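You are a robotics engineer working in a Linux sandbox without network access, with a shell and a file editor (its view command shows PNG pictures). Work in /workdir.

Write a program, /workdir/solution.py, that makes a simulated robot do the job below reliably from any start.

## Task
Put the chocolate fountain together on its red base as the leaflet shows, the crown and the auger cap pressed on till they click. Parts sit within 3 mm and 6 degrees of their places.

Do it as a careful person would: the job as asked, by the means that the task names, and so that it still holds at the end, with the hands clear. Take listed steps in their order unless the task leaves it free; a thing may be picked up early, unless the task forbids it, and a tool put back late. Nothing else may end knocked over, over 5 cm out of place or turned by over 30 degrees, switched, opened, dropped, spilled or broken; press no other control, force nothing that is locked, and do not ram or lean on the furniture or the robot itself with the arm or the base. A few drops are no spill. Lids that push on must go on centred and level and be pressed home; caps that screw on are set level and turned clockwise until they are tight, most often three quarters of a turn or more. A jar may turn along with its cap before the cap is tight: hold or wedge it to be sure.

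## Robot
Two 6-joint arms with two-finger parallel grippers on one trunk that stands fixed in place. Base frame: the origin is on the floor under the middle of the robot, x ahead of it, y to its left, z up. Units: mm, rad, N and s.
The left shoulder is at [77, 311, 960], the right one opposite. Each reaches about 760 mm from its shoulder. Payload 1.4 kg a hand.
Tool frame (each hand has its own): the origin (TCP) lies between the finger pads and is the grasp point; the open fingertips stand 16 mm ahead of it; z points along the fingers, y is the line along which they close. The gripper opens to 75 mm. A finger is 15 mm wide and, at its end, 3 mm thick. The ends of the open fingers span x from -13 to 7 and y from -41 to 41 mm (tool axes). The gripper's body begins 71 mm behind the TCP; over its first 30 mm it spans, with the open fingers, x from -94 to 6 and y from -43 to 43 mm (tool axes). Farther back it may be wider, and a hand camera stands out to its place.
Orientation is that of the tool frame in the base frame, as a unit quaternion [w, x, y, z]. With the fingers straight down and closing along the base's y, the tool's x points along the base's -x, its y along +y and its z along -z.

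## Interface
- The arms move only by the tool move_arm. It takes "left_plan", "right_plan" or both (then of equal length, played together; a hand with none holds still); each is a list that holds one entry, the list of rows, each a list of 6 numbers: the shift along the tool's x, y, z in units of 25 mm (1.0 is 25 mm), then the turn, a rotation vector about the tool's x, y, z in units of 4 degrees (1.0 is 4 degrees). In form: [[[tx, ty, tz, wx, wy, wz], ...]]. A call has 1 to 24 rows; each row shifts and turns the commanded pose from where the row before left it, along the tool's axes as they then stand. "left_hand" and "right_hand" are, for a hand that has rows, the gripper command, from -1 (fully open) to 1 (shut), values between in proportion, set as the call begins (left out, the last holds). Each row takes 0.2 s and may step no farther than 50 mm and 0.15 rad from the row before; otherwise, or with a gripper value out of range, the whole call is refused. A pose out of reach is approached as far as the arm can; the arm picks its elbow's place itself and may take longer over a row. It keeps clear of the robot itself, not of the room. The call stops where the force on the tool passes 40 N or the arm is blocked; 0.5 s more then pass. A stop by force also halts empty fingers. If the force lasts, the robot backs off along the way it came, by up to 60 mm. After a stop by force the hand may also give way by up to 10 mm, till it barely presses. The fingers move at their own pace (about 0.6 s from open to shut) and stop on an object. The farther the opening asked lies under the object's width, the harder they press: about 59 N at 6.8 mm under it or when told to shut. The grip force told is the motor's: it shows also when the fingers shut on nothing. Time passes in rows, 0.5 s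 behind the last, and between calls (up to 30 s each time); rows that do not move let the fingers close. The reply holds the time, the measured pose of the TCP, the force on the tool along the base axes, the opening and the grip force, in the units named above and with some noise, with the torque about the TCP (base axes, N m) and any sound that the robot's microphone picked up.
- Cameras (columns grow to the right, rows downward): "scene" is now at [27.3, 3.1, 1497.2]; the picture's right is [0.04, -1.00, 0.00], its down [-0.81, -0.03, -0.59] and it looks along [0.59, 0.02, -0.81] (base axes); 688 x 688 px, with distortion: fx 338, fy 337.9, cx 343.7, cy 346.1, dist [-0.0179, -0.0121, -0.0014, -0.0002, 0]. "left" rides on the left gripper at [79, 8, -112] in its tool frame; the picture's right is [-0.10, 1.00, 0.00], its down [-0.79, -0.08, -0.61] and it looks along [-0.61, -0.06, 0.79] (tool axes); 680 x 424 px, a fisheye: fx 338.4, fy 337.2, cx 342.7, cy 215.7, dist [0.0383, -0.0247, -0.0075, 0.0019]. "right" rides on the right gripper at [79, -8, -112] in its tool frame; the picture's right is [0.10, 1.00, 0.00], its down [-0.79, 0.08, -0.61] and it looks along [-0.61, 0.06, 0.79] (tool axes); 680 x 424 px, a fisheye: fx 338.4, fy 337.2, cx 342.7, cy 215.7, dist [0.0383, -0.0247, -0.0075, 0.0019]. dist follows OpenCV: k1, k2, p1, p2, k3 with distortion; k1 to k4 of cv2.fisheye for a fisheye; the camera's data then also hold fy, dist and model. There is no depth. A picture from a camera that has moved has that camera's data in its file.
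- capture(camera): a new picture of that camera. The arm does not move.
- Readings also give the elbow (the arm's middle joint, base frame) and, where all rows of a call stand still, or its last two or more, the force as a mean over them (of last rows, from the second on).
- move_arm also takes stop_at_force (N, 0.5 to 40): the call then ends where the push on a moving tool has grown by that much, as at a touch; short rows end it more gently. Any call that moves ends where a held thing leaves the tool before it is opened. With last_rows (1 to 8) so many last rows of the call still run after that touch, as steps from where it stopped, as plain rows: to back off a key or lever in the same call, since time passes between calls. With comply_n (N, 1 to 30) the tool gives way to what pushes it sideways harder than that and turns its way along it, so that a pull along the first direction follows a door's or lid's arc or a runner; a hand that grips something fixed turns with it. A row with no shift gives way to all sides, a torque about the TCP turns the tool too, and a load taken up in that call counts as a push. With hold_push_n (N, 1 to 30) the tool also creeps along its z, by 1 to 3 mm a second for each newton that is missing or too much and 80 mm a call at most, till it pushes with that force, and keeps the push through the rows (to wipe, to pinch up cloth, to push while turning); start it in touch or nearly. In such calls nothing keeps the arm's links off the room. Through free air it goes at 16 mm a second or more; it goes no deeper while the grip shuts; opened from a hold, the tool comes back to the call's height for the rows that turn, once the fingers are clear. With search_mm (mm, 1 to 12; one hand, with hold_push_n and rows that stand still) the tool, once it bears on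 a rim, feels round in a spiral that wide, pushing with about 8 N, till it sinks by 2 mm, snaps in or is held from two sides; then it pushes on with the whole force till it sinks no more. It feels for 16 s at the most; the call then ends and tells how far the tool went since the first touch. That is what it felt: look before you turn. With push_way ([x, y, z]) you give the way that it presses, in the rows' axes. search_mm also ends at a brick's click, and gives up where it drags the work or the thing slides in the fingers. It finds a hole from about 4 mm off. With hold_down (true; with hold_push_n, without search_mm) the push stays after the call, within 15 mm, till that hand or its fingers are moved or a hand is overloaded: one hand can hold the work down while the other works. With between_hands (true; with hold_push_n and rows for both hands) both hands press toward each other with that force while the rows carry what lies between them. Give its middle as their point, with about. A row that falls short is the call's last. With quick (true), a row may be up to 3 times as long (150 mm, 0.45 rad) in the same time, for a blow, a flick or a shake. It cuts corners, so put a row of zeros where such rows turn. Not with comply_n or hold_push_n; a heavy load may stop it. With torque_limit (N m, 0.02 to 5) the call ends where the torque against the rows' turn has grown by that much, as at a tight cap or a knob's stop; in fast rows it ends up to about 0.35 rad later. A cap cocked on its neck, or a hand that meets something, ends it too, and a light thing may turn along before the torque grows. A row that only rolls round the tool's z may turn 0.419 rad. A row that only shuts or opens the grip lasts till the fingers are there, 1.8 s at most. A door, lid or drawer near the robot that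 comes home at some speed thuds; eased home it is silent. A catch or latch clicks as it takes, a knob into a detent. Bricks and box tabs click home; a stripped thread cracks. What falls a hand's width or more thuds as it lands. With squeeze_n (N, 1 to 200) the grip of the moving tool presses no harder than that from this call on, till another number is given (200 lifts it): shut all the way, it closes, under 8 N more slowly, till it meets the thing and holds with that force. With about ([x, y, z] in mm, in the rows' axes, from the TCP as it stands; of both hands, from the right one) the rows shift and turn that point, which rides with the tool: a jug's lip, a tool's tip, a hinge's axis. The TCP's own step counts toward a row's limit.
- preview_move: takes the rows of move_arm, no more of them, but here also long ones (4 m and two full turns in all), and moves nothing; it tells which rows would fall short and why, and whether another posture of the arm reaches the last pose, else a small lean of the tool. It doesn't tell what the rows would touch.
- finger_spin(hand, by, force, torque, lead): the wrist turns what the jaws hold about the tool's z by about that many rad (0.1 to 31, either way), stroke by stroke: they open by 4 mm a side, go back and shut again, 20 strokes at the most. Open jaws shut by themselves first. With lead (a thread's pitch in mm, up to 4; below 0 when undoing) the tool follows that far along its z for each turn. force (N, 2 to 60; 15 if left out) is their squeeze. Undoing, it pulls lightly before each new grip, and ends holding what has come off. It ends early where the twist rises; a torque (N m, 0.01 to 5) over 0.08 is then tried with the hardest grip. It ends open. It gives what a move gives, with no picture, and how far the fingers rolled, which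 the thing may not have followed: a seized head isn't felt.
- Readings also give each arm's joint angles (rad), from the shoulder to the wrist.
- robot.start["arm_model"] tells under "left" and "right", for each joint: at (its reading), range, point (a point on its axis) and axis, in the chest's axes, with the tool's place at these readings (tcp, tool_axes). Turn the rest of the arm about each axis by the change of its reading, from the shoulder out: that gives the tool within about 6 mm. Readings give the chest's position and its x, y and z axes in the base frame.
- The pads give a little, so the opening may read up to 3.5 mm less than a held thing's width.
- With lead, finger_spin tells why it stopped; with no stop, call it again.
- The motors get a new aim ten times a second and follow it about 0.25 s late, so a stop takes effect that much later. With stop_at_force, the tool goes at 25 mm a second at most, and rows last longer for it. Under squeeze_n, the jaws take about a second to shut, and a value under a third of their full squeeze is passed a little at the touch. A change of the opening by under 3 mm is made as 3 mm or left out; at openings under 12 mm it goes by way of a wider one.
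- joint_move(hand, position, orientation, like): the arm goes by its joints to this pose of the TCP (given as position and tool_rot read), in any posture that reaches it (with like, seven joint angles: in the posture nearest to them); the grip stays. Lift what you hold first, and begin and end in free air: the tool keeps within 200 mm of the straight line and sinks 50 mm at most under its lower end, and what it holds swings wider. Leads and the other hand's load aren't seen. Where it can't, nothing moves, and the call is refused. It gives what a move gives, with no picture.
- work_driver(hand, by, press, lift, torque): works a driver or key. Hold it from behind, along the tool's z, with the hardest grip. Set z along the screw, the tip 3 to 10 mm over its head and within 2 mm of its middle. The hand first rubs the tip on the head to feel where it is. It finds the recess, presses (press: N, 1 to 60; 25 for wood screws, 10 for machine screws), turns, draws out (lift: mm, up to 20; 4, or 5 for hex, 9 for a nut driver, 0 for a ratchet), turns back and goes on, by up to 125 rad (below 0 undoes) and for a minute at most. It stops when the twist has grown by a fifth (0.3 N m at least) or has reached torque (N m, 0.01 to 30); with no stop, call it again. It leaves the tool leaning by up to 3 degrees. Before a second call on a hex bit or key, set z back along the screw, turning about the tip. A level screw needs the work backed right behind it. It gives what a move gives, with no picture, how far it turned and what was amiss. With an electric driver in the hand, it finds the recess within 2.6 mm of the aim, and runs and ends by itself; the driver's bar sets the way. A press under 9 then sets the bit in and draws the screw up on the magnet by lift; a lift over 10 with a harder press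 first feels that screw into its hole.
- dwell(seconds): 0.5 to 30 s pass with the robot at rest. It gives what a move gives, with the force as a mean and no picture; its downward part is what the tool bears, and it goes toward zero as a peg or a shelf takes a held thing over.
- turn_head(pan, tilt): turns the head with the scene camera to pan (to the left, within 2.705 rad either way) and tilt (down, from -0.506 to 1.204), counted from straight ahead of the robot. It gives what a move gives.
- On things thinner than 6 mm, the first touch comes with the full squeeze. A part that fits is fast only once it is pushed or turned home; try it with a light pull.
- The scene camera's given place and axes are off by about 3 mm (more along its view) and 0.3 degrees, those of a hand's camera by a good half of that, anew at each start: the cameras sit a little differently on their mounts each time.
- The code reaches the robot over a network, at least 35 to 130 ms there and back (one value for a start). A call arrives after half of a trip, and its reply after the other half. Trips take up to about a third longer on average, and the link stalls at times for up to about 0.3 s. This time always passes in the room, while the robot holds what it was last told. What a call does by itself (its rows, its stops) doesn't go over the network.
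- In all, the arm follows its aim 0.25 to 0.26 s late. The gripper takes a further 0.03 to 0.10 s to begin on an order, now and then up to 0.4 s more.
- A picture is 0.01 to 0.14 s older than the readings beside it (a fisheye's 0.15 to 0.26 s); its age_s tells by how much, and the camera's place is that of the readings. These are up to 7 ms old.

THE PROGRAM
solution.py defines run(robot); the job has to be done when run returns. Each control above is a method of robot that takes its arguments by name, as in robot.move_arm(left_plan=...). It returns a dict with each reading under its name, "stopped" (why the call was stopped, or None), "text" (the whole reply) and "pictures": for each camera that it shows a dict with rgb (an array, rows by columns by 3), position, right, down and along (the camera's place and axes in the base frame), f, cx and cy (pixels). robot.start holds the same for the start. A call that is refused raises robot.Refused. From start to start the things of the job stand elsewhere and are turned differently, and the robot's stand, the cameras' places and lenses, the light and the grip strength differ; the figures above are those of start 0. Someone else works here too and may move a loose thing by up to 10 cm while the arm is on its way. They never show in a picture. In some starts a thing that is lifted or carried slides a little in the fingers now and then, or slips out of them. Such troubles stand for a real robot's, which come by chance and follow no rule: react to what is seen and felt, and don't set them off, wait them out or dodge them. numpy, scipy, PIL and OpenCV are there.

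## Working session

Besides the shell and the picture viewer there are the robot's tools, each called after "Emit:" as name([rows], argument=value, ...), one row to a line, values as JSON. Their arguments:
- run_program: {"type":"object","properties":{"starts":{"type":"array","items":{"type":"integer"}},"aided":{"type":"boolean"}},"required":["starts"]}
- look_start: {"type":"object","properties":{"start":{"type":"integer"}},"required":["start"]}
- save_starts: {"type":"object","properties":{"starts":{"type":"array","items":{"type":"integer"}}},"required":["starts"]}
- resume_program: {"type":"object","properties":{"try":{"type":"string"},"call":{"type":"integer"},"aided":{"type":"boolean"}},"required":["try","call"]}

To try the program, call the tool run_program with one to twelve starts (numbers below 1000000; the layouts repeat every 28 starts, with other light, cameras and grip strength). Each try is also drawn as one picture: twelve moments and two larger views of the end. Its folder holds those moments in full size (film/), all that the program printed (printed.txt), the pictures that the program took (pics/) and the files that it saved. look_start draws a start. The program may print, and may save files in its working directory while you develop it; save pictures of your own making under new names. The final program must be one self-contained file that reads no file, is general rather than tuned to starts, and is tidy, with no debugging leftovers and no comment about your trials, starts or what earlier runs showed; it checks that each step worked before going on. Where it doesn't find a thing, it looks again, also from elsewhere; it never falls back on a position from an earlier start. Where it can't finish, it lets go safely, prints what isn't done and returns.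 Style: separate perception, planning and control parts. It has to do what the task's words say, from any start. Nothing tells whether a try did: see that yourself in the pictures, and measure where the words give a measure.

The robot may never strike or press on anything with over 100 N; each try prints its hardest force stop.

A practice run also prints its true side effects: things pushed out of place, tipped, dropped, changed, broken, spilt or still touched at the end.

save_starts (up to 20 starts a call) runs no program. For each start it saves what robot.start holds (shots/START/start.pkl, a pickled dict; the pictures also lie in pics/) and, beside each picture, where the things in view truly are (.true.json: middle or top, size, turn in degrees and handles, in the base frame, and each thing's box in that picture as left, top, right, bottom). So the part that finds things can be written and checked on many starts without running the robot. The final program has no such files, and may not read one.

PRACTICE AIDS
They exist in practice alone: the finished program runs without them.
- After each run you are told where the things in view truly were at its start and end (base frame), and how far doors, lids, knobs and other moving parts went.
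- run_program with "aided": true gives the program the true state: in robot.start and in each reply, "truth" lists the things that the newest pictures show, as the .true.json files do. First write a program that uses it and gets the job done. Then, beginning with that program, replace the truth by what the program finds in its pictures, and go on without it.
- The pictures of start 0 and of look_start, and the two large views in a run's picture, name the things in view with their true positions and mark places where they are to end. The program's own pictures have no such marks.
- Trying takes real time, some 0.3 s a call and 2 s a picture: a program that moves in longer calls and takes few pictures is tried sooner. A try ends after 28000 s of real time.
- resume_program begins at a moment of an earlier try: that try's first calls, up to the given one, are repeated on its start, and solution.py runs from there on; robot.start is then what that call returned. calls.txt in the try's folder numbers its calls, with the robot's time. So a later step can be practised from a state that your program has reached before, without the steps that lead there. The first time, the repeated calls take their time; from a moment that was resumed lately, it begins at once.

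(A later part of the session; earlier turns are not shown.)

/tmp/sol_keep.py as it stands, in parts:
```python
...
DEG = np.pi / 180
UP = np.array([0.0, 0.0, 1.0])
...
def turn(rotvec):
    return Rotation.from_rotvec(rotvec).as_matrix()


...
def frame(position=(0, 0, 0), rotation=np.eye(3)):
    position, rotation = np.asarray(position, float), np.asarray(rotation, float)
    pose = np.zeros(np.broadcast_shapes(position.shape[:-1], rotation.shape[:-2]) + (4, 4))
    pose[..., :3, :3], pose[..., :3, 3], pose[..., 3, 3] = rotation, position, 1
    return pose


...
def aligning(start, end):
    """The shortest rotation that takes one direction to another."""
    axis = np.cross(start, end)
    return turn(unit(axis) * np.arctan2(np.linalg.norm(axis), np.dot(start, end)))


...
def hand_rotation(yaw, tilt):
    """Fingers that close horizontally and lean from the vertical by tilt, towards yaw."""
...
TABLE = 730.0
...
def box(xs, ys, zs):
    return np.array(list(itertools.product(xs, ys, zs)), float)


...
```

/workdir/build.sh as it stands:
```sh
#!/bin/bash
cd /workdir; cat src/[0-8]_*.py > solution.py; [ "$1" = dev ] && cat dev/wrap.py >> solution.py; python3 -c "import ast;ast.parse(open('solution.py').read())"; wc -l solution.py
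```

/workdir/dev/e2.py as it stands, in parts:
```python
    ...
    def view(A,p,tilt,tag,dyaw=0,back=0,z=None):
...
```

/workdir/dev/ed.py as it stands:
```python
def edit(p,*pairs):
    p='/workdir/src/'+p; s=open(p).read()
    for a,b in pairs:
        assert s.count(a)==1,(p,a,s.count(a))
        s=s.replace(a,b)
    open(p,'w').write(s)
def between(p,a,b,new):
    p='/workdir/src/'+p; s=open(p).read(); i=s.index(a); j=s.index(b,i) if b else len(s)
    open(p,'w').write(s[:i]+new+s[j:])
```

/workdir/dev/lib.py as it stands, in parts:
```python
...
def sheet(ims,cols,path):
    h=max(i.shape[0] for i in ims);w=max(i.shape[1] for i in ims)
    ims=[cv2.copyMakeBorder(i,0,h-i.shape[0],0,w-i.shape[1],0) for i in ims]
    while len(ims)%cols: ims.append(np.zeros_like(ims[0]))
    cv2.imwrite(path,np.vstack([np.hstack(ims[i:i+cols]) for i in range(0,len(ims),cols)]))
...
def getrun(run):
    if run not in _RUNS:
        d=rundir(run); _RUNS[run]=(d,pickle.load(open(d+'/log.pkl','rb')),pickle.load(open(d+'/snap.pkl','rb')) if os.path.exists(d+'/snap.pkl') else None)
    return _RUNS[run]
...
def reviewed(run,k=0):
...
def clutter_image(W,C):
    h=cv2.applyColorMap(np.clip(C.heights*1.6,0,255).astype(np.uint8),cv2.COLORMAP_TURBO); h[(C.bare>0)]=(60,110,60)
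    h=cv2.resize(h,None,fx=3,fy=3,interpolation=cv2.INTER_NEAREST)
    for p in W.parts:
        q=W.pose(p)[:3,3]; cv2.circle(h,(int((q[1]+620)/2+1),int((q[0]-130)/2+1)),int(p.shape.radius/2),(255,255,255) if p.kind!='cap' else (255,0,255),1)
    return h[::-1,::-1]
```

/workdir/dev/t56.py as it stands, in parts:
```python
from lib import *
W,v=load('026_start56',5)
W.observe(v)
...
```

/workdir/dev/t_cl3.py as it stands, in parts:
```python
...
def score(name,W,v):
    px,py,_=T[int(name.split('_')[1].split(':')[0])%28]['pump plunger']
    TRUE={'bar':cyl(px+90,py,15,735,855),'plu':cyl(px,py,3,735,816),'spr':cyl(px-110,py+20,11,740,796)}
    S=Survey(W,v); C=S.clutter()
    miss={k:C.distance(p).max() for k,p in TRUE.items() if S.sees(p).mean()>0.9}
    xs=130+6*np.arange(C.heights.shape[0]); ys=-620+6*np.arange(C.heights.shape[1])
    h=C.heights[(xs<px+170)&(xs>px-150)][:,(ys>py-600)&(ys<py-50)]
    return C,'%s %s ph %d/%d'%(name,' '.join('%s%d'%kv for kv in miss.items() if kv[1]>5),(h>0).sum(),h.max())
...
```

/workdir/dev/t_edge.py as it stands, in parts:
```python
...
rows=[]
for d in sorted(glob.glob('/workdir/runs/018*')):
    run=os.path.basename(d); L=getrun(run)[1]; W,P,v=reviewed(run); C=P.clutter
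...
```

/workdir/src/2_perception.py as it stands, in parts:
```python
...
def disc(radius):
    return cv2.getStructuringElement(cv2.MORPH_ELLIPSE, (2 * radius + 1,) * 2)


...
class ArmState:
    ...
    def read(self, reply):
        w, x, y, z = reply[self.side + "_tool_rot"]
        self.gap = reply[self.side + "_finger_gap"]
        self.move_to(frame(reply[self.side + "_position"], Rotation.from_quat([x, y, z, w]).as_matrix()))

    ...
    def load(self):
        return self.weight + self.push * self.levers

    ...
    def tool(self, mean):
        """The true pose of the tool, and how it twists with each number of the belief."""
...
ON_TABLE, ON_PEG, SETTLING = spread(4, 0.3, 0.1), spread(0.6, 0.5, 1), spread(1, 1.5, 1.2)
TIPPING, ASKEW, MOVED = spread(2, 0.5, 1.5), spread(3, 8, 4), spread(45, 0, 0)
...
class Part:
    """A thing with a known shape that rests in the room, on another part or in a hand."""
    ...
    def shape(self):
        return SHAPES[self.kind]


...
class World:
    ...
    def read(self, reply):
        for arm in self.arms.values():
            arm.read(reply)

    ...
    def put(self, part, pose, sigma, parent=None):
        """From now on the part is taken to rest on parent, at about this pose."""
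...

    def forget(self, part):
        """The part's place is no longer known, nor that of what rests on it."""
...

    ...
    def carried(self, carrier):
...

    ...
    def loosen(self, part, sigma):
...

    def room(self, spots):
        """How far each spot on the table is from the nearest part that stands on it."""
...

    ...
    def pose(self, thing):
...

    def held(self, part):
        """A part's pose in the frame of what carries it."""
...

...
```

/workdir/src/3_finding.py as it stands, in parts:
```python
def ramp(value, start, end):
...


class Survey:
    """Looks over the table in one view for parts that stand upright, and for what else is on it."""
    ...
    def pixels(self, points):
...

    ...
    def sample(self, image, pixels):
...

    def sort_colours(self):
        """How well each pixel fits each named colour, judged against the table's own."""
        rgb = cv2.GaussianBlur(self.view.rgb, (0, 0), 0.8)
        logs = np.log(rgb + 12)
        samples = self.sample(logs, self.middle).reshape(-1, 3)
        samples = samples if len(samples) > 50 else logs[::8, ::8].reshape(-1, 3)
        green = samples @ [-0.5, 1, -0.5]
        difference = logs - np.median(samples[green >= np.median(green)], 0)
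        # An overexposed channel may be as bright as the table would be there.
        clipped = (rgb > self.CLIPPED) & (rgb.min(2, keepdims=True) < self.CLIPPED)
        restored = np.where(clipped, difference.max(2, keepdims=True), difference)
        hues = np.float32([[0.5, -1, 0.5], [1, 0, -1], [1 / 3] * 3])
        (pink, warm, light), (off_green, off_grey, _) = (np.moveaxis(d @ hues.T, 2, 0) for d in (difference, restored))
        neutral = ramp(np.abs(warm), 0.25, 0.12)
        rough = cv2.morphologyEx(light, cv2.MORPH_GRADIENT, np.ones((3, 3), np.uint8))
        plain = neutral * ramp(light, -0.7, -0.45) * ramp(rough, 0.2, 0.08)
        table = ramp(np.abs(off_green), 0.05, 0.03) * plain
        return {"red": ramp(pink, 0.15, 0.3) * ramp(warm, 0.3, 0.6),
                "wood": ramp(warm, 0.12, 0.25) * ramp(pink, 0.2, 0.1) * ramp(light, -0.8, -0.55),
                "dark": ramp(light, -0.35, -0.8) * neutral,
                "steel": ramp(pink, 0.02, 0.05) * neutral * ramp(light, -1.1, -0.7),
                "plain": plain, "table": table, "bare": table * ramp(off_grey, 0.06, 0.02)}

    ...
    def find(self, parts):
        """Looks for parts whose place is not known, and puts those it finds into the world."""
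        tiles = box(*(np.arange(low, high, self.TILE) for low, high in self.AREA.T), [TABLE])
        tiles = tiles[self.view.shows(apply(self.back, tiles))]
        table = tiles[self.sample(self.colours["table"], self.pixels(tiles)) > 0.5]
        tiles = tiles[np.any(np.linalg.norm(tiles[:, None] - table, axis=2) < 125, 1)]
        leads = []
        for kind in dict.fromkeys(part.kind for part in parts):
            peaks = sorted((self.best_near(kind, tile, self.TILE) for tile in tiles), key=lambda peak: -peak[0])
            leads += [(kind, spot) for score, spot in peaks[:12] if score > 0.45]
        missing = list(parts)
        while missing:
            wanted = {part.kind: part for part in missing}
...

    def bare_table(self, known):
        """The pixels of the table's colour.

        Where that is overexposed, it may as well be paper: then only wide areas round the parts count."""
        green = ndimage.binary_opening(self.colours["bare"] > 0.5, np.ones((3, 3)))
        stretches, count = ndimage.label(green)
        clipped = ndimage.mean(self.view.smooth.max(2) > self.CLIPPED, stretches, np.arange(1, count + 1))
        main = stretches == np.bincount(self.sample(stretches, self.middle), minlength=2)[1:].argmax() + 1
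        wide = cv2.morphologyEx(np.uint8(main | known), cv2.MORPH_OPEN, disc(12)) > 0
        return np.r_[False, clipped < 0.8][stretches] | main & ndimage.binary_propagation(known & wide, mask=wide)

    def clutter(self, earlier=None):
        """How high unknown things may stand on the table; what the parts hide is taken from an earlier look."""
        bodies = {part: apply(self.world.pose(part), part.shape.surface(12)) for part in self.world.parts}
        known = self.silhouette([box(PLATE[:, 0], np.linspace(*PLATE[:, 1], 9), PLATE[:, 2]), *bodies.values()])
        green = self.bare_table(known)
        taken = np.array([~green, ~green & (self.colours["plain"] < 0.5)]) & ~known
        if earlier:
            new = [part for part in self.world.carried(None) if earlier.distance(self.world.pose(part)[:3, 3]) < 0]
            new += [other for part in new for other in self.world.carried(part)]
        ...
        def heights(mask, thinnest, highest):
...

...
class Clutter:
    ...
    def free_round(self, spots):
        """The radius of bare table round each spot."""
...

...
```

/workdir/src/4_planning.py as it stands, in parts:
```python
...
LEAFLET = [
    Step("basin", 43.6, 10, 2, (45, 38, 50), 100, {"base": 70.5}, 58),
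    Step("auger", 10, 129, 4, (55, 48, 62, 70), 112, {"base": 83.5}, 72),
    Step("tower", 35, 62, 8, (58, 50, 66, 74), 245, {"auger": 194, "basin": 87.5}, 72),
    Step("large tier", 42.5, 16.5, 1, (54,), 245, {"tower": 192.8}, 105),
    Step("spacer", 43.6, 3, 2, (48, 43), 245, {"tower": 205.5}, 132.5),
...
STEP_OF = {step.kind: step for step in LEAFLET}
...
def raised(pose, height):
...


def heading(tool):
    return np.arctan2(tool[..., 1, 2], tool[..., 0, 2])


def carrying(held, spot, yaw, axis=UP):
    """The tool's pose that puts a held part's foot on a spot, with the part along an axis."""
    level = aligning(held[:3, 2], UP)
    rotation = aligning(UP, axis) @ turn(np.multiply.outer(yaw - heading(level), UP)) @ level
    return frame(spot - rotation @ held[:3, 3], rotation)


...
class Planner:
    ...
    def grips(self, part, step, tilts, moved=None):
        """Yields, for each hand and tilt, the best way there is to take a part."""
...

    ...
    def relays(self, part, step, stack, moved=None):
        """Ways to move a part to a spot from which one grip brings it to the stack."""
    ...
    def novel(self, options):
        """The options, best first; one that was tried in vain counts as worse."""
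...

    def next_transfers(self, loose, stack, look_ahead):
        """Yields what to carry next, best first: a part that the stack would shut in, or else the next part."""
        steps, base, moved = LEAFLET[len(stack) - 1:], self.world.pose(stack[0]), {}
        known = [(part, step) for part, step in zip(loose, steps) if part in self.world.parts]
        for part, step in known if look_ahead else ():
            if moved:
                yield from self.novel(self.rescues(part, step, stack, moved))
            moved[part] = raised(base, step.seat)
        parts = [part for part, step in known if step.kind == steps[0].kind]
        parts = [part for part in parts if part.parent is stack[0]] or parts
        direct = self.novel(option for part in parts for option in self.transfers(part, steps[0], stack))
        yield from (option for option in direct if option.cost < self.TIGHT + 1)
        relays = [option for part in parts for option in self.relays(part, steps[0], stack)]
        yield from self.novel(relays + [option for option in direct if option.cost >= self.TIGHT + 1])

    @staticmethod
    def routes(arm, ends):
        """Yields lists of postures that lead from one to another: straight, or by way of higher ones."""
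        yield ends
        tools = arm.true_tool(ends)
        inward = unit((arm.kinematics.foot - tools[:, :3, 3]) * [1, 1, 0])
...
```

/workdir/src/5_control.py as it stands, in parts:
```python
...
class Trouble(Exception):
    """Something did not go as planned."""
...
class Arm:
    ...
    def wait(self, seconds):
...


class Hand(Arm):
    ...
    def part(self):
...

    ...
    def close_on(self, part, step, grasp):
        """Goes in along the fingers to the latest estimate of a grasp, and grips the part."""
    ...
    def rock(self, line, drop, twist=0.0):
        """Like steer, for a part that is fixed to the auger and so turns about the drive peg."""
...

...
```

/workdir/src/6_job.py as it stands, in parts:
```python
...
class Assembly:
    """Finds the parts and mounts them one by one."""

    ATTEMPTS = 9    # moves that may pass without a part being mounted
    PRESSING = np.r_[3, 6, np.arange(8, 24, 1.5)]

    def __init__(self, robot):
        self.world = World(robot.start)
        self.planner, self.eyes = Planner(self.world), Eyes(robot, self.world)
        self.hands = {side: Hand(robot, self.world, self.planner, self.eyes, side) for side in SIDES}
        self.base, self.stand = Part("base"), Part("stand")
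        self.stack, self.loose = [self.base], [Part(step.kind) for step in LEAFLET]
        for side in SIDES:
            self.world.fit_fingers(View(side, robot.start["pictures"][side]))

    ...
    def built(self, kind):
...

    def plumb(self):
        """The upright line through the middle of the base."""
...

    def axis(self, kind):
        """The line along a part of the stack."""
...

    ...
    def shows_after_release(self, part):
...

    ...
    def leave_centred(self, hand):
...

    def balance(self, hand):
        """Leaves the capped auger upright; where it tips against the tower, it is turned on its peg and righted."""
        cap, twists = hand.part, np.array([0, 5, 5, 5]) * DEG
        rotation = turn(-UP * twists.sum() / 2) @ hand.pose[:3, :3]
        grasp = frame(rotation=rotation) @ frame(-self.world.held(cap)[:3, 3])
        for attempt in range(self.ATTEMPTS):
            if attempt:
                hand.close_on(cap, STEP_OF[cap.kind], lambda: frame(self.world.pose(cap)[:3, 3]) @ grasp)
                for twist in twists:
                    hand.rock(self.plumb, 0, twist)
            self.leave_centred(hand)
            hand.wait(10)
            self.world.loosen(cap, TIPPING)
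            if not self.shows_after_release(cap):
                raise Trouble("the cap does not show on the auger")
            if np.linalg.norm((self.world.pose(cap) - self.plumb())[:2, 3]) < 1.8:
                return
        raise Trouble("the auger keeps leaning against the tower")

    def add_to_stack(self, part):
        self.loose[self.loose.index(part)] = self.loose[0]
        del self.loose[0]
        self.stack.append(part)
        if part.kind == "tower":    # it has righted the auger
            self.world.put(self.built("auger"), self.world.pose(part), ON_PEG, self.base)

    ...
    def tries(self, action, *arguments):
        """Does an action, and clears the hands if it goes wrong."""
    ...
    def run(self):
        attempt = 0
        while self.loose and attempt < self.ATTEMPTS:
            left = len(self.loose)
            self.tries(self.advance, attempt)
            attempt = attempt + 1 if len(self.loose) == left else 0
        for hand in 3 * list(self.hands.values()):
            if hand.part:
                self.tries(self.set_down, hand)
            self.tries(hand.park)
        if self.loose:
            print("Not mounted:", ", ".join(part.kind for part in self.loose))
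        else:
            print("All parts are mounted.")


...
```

View /workdir/dev/a.png

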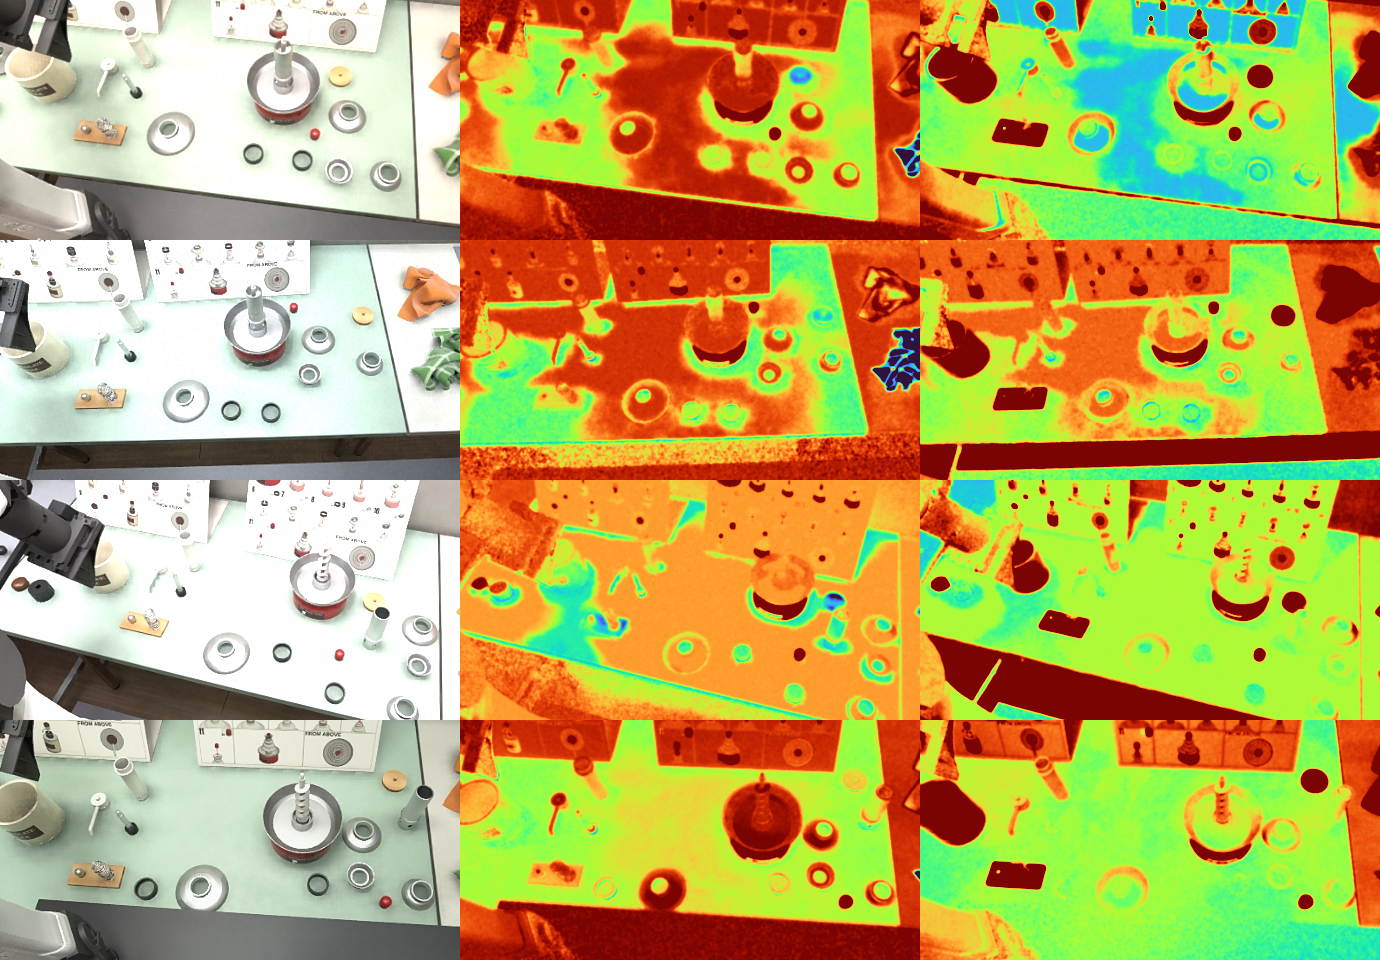

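```bash
cd /workdir/dev; export OMP_NUM_THREADS=1 OPENBLAS_NUM_THREADS=1; cat t_mc.py; cat > t77.py <<'E'
from lib import *
def state(run,k):
    W,P,v=reviewed(run,k); base=[p for p in W.parts if p.kind=='base'][0]
    on=sorted(W.carried(base),key=lambda p:(round(W.pose(p)[2,3]/8),p.kind!='auger',W.pose(p)[2,3])); stack=[base]+on
    rest=[p for p in W.parts if p not in stack and p.kind!='stand']; loose=[]
    for st in LEAFLET[len(on):]:
        p=[p for p in rest if p.kind==st.kind and p not in loose]; loose.append(p[0] if p else Part(st.kind))
    return W,P,stack,loose
if __name__=='__main__':
  for k in range(0,8):
    W,P,stack,loose=state('031_start77',k)
    sp=min((p for p in loose if p.kind=='spacer'),key=lambda p:W.pose(p)[1,3]); st=STEP_OF['spacer']
    print(k,len(stack),W.pose(stack[0])[:2,3].round(),[(o.side[0],round(o.tilt/DEG),round(o.yaw/DEG),round(float(o.cost),1)) for o in P.grips(sp,st,st.tilts+P.STEEP)],[(o.side[0],round(o.tilt/DEG),round(float(o.cost),1)) for o in P.relays(sp,st,stack)])
E
python t77.py
```

```text
from lib import *
rng=np.random.default_rng(int(sys.argv[2])); tot=bad=0
for n in sys.argv[1].split(','):
    W,P,v=reviewed(n,0); base=[p for p in W.parts if p.kind=='base'][0]; stack=[base]; foot=W.pose(base)[:3,3]; loose=[]; out=[]
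    for st in LEAFLET: loose.append([p for p in W.parts if p.kind==st.kind and p not in loose][0])
    while loose:
        st=LEAFLET[len(stack)-1]; part=loose[0]; home=W.pose(part)
        if st.kind!='auger':
            for _ in range(4):
                for _ in range(200):
                    a=rng.uniform(0,7); spot=home[:3,3]+rng.uniform(50,100)*np.array([np.cos(a),np.sin(a),0])
                    W.put(part,frame([0,2000,730]),ON_TABLE)
                    if min(W.room(spot),P.clutter.free_round(spot),np.linalg.norm((spot-foot)[:2])-80)>part.shape.radius+5: break
                else: continue
                W.put(part,frame(spot),ON_TABLE); tot+=1
                ok=P.transfers(part,st,stack) or P.relays(part,st,stack)
                if not ok: bad+=1; out.append('%s%s'%(st.kind,(spot-foot)[:2].round()))
        W.put(part,frame(foot+UP*st.seat),ON_TABLE,base); stack.append(loose.pop(0))
    print(n[-2:],foot[:2].round(),*out,flush=True)
print(bad,tot)
0 1 [400.  39.] [('l', 48, -78, 1.6), ('r', 48, 102, 0.5), ('l', 43, -78, 0.5), ('r', 43, 102, 0.4), ('l', 36, -78, 0.2), ('r', 36, 102, 0.3), ('l', 20, -72, 0.0), ('r', 20, 72, 0.0), ('l', 0, -96, 0.0), ('r', 0, -54, 0.0), ('r', -18, -30, 0.1), ('r', -30, -36, 2.7)] [('l', 48, 4.1), ('r', 48, 3.2), ('l', 36, 3.3), ('r', 36, 3.4), ('l', 20, 3.9), ('r', 20, 3.5), ('r', -18, 4.6), ('r', -30, 7.8)]
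1 1 [375. -11.] [('l', 48, -72, 3.0), ('r', 48, 96, 2.2), ('l', 43, -72, 2.9), ('r', 43, 96, 2.2), ('l', 36, -72, 2.9), ('r', 36, 72, 1.8), ('l', 20, -120, 1.6), ('r', 20, 102, 2.7), ('l', 0, -102, 1.7), ('r', 0, 108, 3.2), ('r', -18, -66, 3.7), ('r', -30, 102, 5.0)] [('l', 48, 6.3), ('r', 48, 6.8), ('l', 36, 6.6), ('r', 36, 6.7), ('l', 20, 5.5), ('r', 20, 6.7), ('r', -18, 9.9)]
2 2 [375. -11.] [('l', 0, -114, 3.5)] []
3 3 [375. -10.] [('l', 0, -114, 3.6)] []
4 4 [374. -10.] [('l', 0, -114, 3.6)] []
5 5 [374. -10.] [('l', 0, -114, 3.6)] []
6 6 [374. -11.] [('l', 0, -114, 3.6)] []
7 7 [374. -11.] [('l', 0, -114, 3.6)] []
```

```bash
cd /workdir/dev; export OMP_NUM_THREADS=1 OPENBLAS_NUM_THREADS=1; cp ../src/3_finding.py /tmp/old/3_finding_031.py; cat > e1.py <<'E'
from ed import *
edit('4_planning.py',
('''def heading(tool):
    return np.arctan2(tool[..., 1, 2], tool[..., 0, 2])
''','''def heading(tool):
    """A hand's yaw, as told by the line along which its fingers close."""
    return np.arctan2(-tool[..., 0, 1], tool[..., 1, 1])
'''),
('''def carrying(held, spot, yaw, axis=UP):
    """The tool's pose that puts a held part's foot on a spot, with the part along an axis."""
    level = aligning(held[:3, 2], UP)
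    rotation = aligning(UP, axis) @ turn(np.multiply.outer(yaw - heading(level), UP)) @ level
''','''def carrying(held, spot, yaw):
    """The tool's pose that stands a held part upright on a spot."""
    usual = hand_rotation(0, 45 * DEG)
    level = aligning(usual @ held[:3, 2], UP) @ usual
    rotation = turn(np.multiply.outer(yaw - heading(level), UP)) @ level
'''),
('''        """Yields what to carry next, best first: a part that the stack would shut in, or else the next part."""
''','''        """Yields what to carry next: a part that the stack would shut in, the next part, or one in its way."""
'''),
('''if option.cost >= self.TIGHT + 1])
''','''if option.cost >= self.TIGHT + 1])
        apart = {other: min(np.linalg.norm((self.world.pose(other) - self.world.pose(part))[:3, 3]) for part in parts)
                 for other, _ in known if other not in parts and other.parent is None}
        for other in sorted(apart, key=apart.get):
            if apart[other] < 170:
                yield from self.novel(self.relays(other, STEP_OF[other.kind], stack))
'''))
edit('3_finding.py',
('''        samples = self.sample(logs, self.middle).reshape(-1, 3)
        samples = samples if len(samples) > 50 else logs[::8, ::8].reshape(-1, 3)
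''','''        samples = self.sample(rgb, self.middle) if len(self.middle) > 50 else rgb[::8, ::8].reshape(-1, 3)
        samples = np.log(12 + samples[samples.max(1) <= max(self.CLIPPED, np.percentile(samples.max(1), 15))])
'''),
('''        clipped = (rgb > self.CLIPPED) & (rgb.min(2, keepdims=True) < self.CLIPPED)
        restored = np.where(clipped, difference.max(2, keepdims=True), difference)
''','''        restored = np.where(rgb > self.CLIPPED, difference.max(2, keepdims=True), difference)
'''))
between('3_finding.py','    def bare_table','    def clutter','''    def bare_table(self, known):
        """The pixels of the table's colour.

        What is overexposed may as well be something white, so only wide areas of it round the parts count."""
        likely = ndimage.binary_opening(self.colours["bare"] > 0.5, np.ones((3, 3)))
        stretches, count = ndimage.label(likely)
        clipped = ndimage.mean(self.view.smooth.max(2) > self.CLIPPED, stretches, np.arange(1, count + 1))
        green = np.r_[False, clipped < 0.8][stretches] | stretches_main(stretches, self)
        white = self.view.smooth.min(2) > self.CLIPPED
        wide = cv2.morphologyEx(np.uint8(green | known), cv2.MORPH_OPEN, disc(12)) > 0
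        return green & (~white | ndimage.binary_propagation(known & wide, mask=wide))

''')
edit('3_finding.py',(''' | stretches_main(stretches, self)
''','''
        green |= stretches == np.bincount(self.sample(stretches, self.middle), minlength=2)[1:].argmax() + 1
'''))
E
python e1.py; python t77.py | cut -c1-20,200-400 | head -3;  python t77.py | tail -1; cat > t_over.py <<'E'
from t_cl3 import *
from multiprocessing import Pool
import copy
if not os.path.exists('/tmp/cases2.pkl'):
    Z=[]
    for d in sorted(glob.glob('/workdir/runs/026*')+glob.glob('/workdir/runs/031*')):
        for k in (0,3):
            try:
                r=os.path.basename(d); _,L,S=getrun(r); key=sorted(n for n in S if isinstance(n,tuple))[k]
                n=max(n for n in S if isinstance(n,int) and n<=key[1] and S[n]['camera']=='scene')
                Z.append(('%s_%s:%d'%(r[1:3],r[-2:],k),*load(r,n,'after%d'%key[1])))
            except IndexError: pass
    pickle.dump(Z,open('/tmp/cases2.pkl','wb'))
Z=pickle.load(open('/tmp/cases2.pkl','rb'))
def bright(W,v,level):
    if not level: return v
    v=copy.copy(v); S=Survey(W,v); g=np.median(S.sample(v.rgb,S.middle)[:,1])
    v.rgb=np.minimum(255,np.rint(v.rgb*max(1,level/g))).astype(np.float32); v.smooth=cv2.GaussianBlur(v.rgb,(0,0),0.6); v.edge_maps={}
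    return v
def one(a):
    (n,W,v),level=a; v=bright(W,v,level); C,t=score(n,W,v)
    cells=box(130+6*np.arange(C.heights.shape[0]),-620+6*np.arange(C.heights.shape[1]),[TABLE]).reshape(*C.heights.shape,3)
    near=W.room(cells)<45; return t.split(' ph')[0],int((C.heights[near]>20).sum()),C,v
if __name__=='__main__':
  if sys.argv[1]=='all':
    with Pool(2) as p:
      for level in (0,245,265,290):
        R=p.map(one,[(z,level) for z in Z]); base=R if not level else base
        miss=[int(((b[2].heights-r[2].heights>60)&(b[2].bare==0)&(ndimage.distance_transform_edt(b[2].bare==0)<8)).sum()) for r,b in zip(R,base)]
        print(level,'mean near %.0f'%np.mean([r[1] for r in R]),'miss %.0f'%np.mean(miss),' | '.join('%s n%d'%r[:2] for r in R if r[1]>80 or len(r[0])>9 and max(int(x[3:]) for x in r[0].split()[1:])>15))
  else:
    ims=[]
    for a in sys.argv[1:]:
        n,level=a.split('@'); z=[z for z in Z if z[0]==n][0]; t,_,C,v=one((z,int(level))); im=v.rgb[...,::-1].copy(); im[C.taken[0]]*=[0.6,0.6,1]
        ims+=[cv2.resize(im[220:540,60:630].astype(np.uint8),None,fx=1.15,fy=1.15),clutter_image(z[1],C)]
    sheet([cv2.resize(i,None,fx=.6,fy=.6,interpolation=cv2.INTER_AREA) for i in ims],4,'a.png')
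E
python t_over.py all; python t_over.py 31_74:0@0 31_74:3@0 31_75:0@0 31_75:3@0 31_56:0@0 31_56:3@0 31_67:0@265 31_67:0@290
```

```text
0 1 [400.  39.] [('l.0), ('r', 0, -54, 0.0), ('r', -18, -30, 0.1), ('r', -30, -36, 2.7)] [('l', 48, 4.1), ('r', 48, 3.2), ('l', 36, 3.3), ('r', 36, 3.4), ('l', 20, 3.9), ('r', 20, 3.5), ('l', 0, 4.2), ('r', 0, 4.2), ('r',
1 1 [375. -11.] [('l.7), ('r', 0, 108, 3.2), ('r', -18, -66, 3.7), ('r', -30, 102, 5.0)] [('l', 48, 6.3), ('r', 48, 6.8), ('l', 36, 6.6), ('r', 36, 6.7), ('l', 20, 5.5), ('r', 20, 6.7), ('l', 0, 6.4), ('r', 0, 7.4), ('r',
2 2 [375. -11.] [('l
7 7 [374. -11.] [('l', 0, -114, 3.6)] [('l', 0, 7.2)]bash:  9916 Killed                     python t_over.py all
Process ForkPoolWorker-1:
Traceback (most recent call last):
BrokenPipeError: [Errno 32] Broken pipe

During handling of the above exception, another exception occurred:

Traceback (most recent call last):
BrokenPipeError: [Errno 32] Broken pipe
Process ForkPoolWorker-2:
Traceback (most recent call last):
BrokenPipeError: [Errno 32] Broken pipe

During handling of the above exception, another exception occurred:

Traceback (most recent call last):
BrokenPipeError: [Errno 32] Broken pipe
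```

View /workdir/dev/a.png

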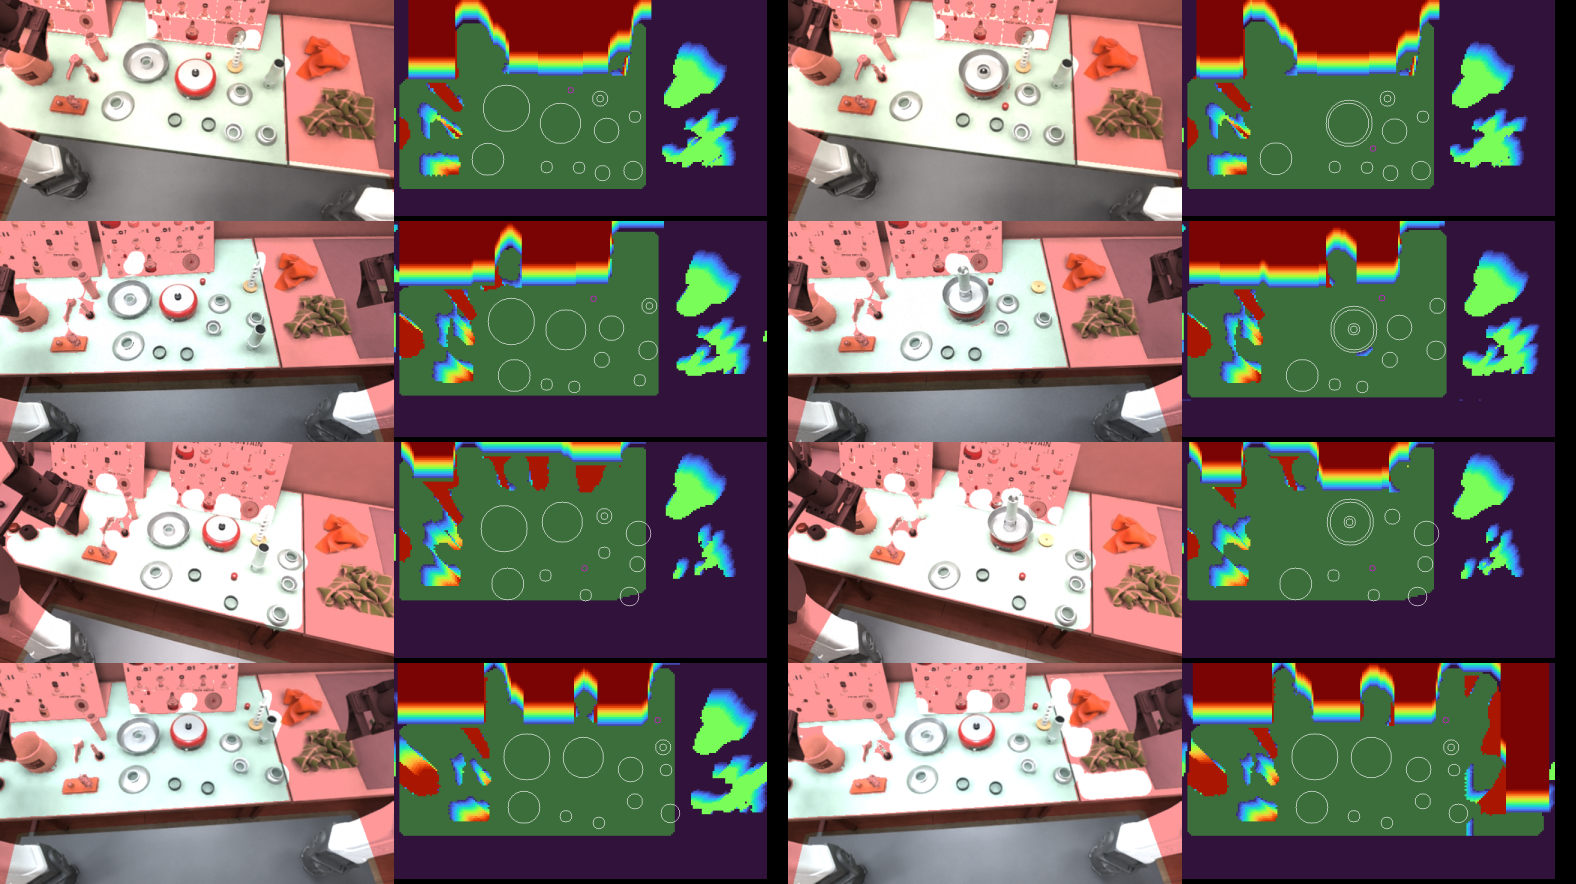

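```bash
cd /workdir/dev; export OMP_NUM_THREADS=1 OPENBLAS_NUM_THREADS=1; cat > e1.py <<'E'
from ed import *
between('3_finding.py','    def bare_table','    def clutter','''    def bare_table(self, known):
        """The pixels of the table's colour.

        What is overexposed may as well be something white, so only wide areas of it round the parts count."""
        stretches, count = ndimage.label(ndimage.binary_opening(self.colours["bare"] > 0.5, np.ones((3, 3))))
        main = stretches == np.bincount(self.sample(stretches, self.middle), minlength=2)[1:].argmax() + 1
        clipped = ndimage.mean(self.view.smooth.max(2) > self.CLIPPED, stretches, np.arange(1, count + 1))
        green = (main | np.r_[False, clipped < 0.8][stretches]) & (self.view.smooth.min(2) <= self.CLIPPED)
        wide = cv2.morphologyEx(np.uint8(main | known), cv2.MORPH_OPEN, disc(12)) > 0
        return green | main & ndimage.binary_propagation(known & wide, mask=wide)

''')
E
python e1.py; python - <<'E'
s=open('t_over.py').read()
s=s.replace("def one(a):","def small(a):\n    import types\n    r=one((Z[a[0]],a[1])); Z[a[0]][2].edge_maps={}; return r[0],r[1],types.SimpleNamespace(heights=r[2].heights,bare=r[2].bare)\ndef one(a):")
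s=s.replace("p.map(one,[(z,level) for z in Z])","p.map(small,[(i,level) for i in range(len(Z))])")
open('t_over.py','w').write(s)
E
python t_over.py all 2>&1 | tail -5 | cut -c1-900; python t_cl3.py
```

```text
0 mean near 31 miss 0 26_55:0  n99 | 26_64:0 bar5 n150 | 26_64:3 bar5 n104 | 31_56:3 bar52 plu5 n7
245 mean near 30 miss 59 26_55:0  n100 | 26_64:0 bar5 n150 | 26_64:3 bar5 n104 | 31_56:3 bar52 plu5 n7
265 mean near 30 miss 170 26_55:0  n96 | 26_64:0 bar5 n149 | 26_64:3 bar5 n104 | 31_56:3 bar86 plu7 n7 | 31_73:0  n85 | 31_75:3 bar18 n9 | 31_76:0  n86
290 mean near 61 miss 336 26_57:0 bar46 plu7 n1 | 26_57:3 bar88 n0 | 26_58:0 bar23 n80 | 26_58:3 bar55 n2 | 26_64:0 bar5 n148 | 26_64:3 bar5 n91 | 26_66:0 bar18 n9 | 26_66:3 bar40 n4 | 31_56:0 bar87 n0 | 31_56:3 bar87 n22 | 31_67:0  n96 | 31_68:3 bar27 n1220 | 31_69:0 bar30 n11 | 31_69:3 bar47 n0 | 31_72:3 bar21 n51 | 31_74:3 bar65 plu10 n3 | 31_76:0  n91 | 31_76:3 bar13 n95
40 13_48:1 bar5 ph 285/150 | 13_48:6 bar5 ph 301/150 | 14_39:1  ph 37/12 | 14_39:6  ph 37/12 | 14_48:1 bar5 ph 0/0 | 14_48:6 bar5 ph 0/0 | 14_49:1  ph 88/150 | 15_30:6  ph 217/150 | 15_33:1  ph 681/150 | 15_33:6  ph 38/12 | 15_34:1  ph 653/150 | 15_35:1  ph 34/12 | 15_35:6  ph 58/84 | 15_36:1  ph 76/24 | 15_36:6  ph 76/24 | 15_39:1  ph 38/12 | 15_39:6  ph 36/12 | 15_46:6 bar5 ph 0/0
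```

```bash
cd /workdir/dev; export OMP_NUM_THREADS=1 OPENBLAS_NUM_THREADS=1; python t_over.py 26_64:0@0 26_55:0@0 31_68:3@290 31_73:0@265;  cat > t_find2.py <<'E'
from t_over import *
def f(a):
    n,W,v=Z[a[0]]; v=bright(W,v,a[1]); W=copy.deepcopy(W); T=[(p.kind,W.pose(p)[:3,3]) for p in W.carried(None)]
    for p in W.carried(None): W.forget(p)
    parts=[Part(k) for k,_ in T]; miss=Survey(W,v).find(parts); v.edge_maps={}
    wrong=[p.kind for p in W.parts if min(np.linalg.norm(W.pose(p)[:3,3]-q) for k,q in T if k==p.kind)>8]
    return n,[p.kind for p in miss],wrong
with Pool(2) as p:
    for level in map(int,sys.argv[1:]):
        R=p.map(f,[(i,level) for i,z in enumerate(Z) if z[0].endswith(':0')])
        print(level,'missed',sum(len(r[1]) for r in R),[k for r in R for k in r[1]],'wrong',[(r[0],r[2]) for r in R if r[2]],flush=True)
E
time python t_find2.py 0 265 290 2>&1 | tail -5 | cut -c1-600
```

```text
0 missed 3 ['cap', 'cap', 'spacer'] wrong []
265 missed 5 ['cap', 'cap', 'spacer', 'spacer', 'small tier'] wrong [('31_56:0', ['small tier']), ('31_76:0', ['crown'])]
290 missed 20 ['spacer', 'spacer', 'spacer', 'spacer', 'spacer', 'cap', 'spacer', 'spacer', 'cap', 'spacer', 'spacer', 'tower', 'stand', 'spacer', 'spacer', 'large tier', 'medium tier', 'small tier', 'stand', 'crown'] wrong [('26_62:0', ['crown', 'stand']), ('31_56:0', ['small tier'])]
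real	5m16.820s
user	10m3.166s
sys	0m1.357s
```

View /workdir/dev/a.png

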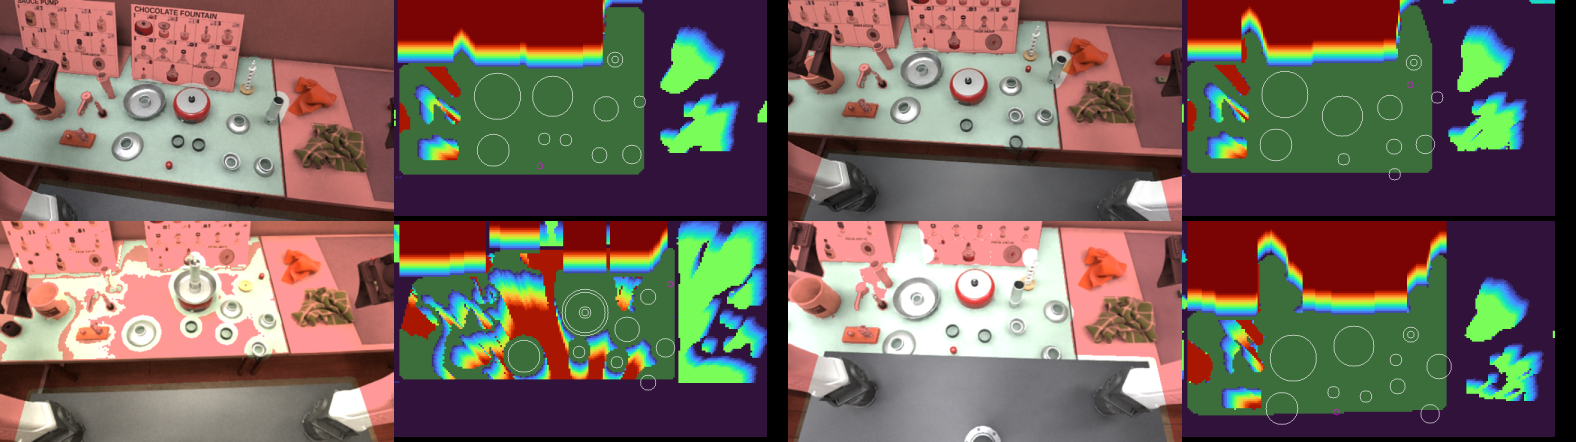

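```bash
cd /workdir/dev; export OMP_NUM_THREADS=1 OPENBLAS_NUM_THREADS=1; cat > e1.py <<'E'
from ed import *
edit('3_finding.py',
('''        plain = neutral * ramp(light''','''        plain = ramp(np.abs(off_grey), 0.25, 0.12) * ramp(light'''),
('''        table = ramp(np.abs(off_green), 0.05, 0.03) * plain
''','''        table, white = ramp(np.abs(off_green), 0.05, 0.03) * plain, rgb.min(2) > self.CLIPPED
'''),
('''                "plain": plain, "table": table, "bare": table * ramp(off_grey, 0.06, 0.02)}''',
'''                "table": table * (1 - 0.6 * white), "bare": table * ramp(off_grey, 0.06, 0.02),
                "plain": plain, "white": white}'''),
('''self.pixels(tiles)) > 0.5]''','''self.pixels(tiles)) > 0.3]'''),
('''(self.view.smooth.min(2) <= self.CLIPPED)''','''~self.colours["white"]'''))
E
python e1.py; python t_over.py all 2>&1 | tail -5 | cut -c1-700; python t_find2.py 0 265 290 2>&1 | tail -5 | cut -c1-600
```

```text
0 mean near 31 miss 0 26_55:0  n99 | 26_64:0 bar5 n150 | 26_64:3 bar5 n104 | 31_56:3 bar52 plu5 n7
245 mean near 30 miss 60 26_55:0  n100 | 26_64:0 bar5 n150 | 26_64:3 bar5 n104 | 31_56:3 bar52 plu5 n7
265 mean near 30 miss 175 26_55:0  n96 | 26_64:0 bar5 n149 | 26_64:3 bar5 n104 | 31_56:3 bar86 plu7 n7 | 31_73:0  n85 | 31_75:3 bar18 n9 | 31_76:0  n86
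290 mean near 35 miss 342 26_57:0 bar46 plu7 n1 | 26_57:3 bar88 n0 | 26_58:0 bar23 n80 | 26_58:3 bar57 n3 | 26_64:0 bar5 n148 | 26_64:3 bar5 n91 | 26_66:0 bar18 n8 | 26_66:3 bar40 n7 | 31_56:0 bar87 n0 | 31_56:3 bar87 n22 | 31_67:0  n96 | 31_68:3 bar27 n18 | 31_69:0 bar30 n11 | 31_69:3 bar47 n0 | 31_72:3 bar21 n51 | 31_74:3 bar65 plu10 n3 | 31_76:0  n91 | 31_76:3 bar15 n94
0 missed 5 ['cap', 'cap', 'spacer', 'stand', 'small tier'] wrong []
265 missed 6 ['cap', 'cap', 'spacer', 'tower', 'stand', 'crown'] wrong [('31_56:0', ['small tier'])]
290 missed 23 ['spacer', 'spacer', 'spacer', 'spacer', 'small tier', 'spacer', 'cap', 'spacer', 'spacer', 'cap', 'spacer', 'spacer', 'tower', 'base', 'stand', 'spacer', 'spacer', 'large tier', 'medium tier', 'small tier', 'stand', 'medium tier', 'small tier'] wrong [('31_56:0', ['small tier'])]
```

```bash
cd /workdir/dev; export OMP_NUM_THREADS=1 OPENBLAS_NUM_THREADS=1; cat > e1.py <<'E'
from ed import *
between('6_job.py','    def balance(self','    def add_to_stack','''    def leans(self):
        """Whether the capped auger, as last seen, has tipped against the tower."""
        return np.linalg.norm((self.world.pose(self.built("cap")) - self.plumb())[:2, 3]) > 1.8

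    def balance(self, hand):
        """Lets go of the capped auger, and rights it again till it stays upright."""
        cap, rotation = hand.part, turn(-UP * self.TWISTS.sum() / 2) @ hand.pose[:3, :3]
        grasp = frame(rotation=rotation) @ frame(-self.world.held(cap)[:3, 3])
        self.leave_centred(hand)
        for attempt in range(self.ATTEMPTS):
            if attempt:
                self.tries(self.right_auger, hand, cap, grasp)
            hand.wait(10)
            self.world.loosen(cap, TIPPING)
            if not self.shows_after_release(cap):
                raise Trouble("the cap does not show on the auger")
            if not self.leans():
                break

    def right_auger(self, hand, cap, grasp):
        """Takes the auger by its cap, and turns it a little for a steadier seat on the peg."""
        hand.close_on(cap, STEP_OF[cap.kind], lambda: frame(self.world.pose(cap)[:3, 3]) @ grasp)
        for twist in self.TWISTS:
            hand.rock(self.plumb, 0, twist)
        self.leave_centred(hand)

''')
edit('6_job.py',
('''    PRESSING = np.r_[3, 6, np.arange(8, 24, 1.5)]
''','''    PRESSING = np.r_[3, 6, np.arange(8, 24, 1.5)]
    TWISTS = np.array([0, 5, 5, 5]) * DEG
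'''),
('''        else:
            print("All parts are mounted.")''','''        elif self.leans():
            print("All parts are mounted, but the auger leans against the tower.")
        else:
            print("All parts are mounted.")'''))
E
python e1.py; cat > t_sim.py <<'E'
"planner-only run of the whole job with one thing moved; prints dead ends"
from t77 import *
from multiprocessing import Pool
def free_spot(W,P,part,rng,stack):
    home=W.pose(part); foot=W.pose(stack[0])[:3,3]; W.put(part,frame([0,2000,730]),ON_TABLE)
    for _ in range(300):
        a=rng.uniform(0,7); spot=home[:3,3]+rng.uniform(30,100)*np.array([np.cos(a),np.sin(a),0])
        if min(W.room(spot),P.clutter.free_round(spot),np.linalg.norm((spot-foot)[:2])-80 if len(stack)>1 else 999)>part.shape.radius+8: return spot
    return home[:3,3]
def sim(a):
    run,seed,what=a; rng=np.random.default_rng(seed); W,P,stack,loose=state(run,0); base=stack[0]; log=[]; attempt=0; moved=False; worst=0
    if what=='base': W.put(base,frame(free_spot(W,P,base,rng,stack)),ON_TABLE); moved=True
    when=rng.choice([0,2,3,4,5,6,7,8,9])
    while loose and attempt<9:
        t=next(P.next_transfers(loose,stack,attempt<4),None)
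        if t is None: break
        if not moved and len(stack)-1>=when and t.part.kind!='auger':
            W.put(t.part,frame(free_spot(W,P,t.part,rng,stack)),ON_TABLE); moved=True; attempt+=1; log.append('moved '+t.part.kind); continue
        worst=max(worst,t.cost)
        if t.stopover is not None: W.put(t.part,frame(t.stopover),ON_TABLE); attempt+=1; log.append('R'+t.part.kind[:3]); continue
        W.put(t.part,raised(W.pose(base),LEAFLET[len(stack)-1].seat),ON_TABLE,base); stack.append(t.part); loose[loose.index(t.part)]=loose[0]; del loose[0]; attempt=0
    foot=W.pose(base)[:3,3]
    return a,len(loose),log,round(worst,1),foot[:2].round(),[(p.kind,(W.pose(p)[:2,3]-foot[:2]).round()) for p in loose[:1]]
if __name__=='__main__':
    runs=sorted(os.path.basename(d) for d in glob.glob('/workdir/runs/026*')+glob.glob('/workdir/runs/031*')+glob.glob('/workdir/runs/018*') if '026_start56' not in d)
    runs=list({int(r[-2:])%28:r for r in runs}.values()); n=0; bad=0; print(len(runs))
    with Pool(2,maxtasksperchild=4) as p:
        for r in p.imap_unordered(sim,[(run,s*100+i,sys.argv[1]) for s in range(int(sys.argv[2]),int(sys.argv[3])) for i,run in enumerate(runs)]):
            n+=1; bad+=r[1]>0
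            if r[1] or len(r[2])>4: print(*r,flush=True)
    print('dead ends',bad,'of',n)
E
cd ..; ./build.sh dev; cd dev; (timeout 3000 python t_sim.py base 0 3 > /tmp/sim_base.txt 2>&1; timeout 3000 python t_sim.py part 0 3 > /tmp/sim_part.txt 2>&1) > /dev/null 2>&1 &
sleep 2
```

```text
2160 solution.py
```

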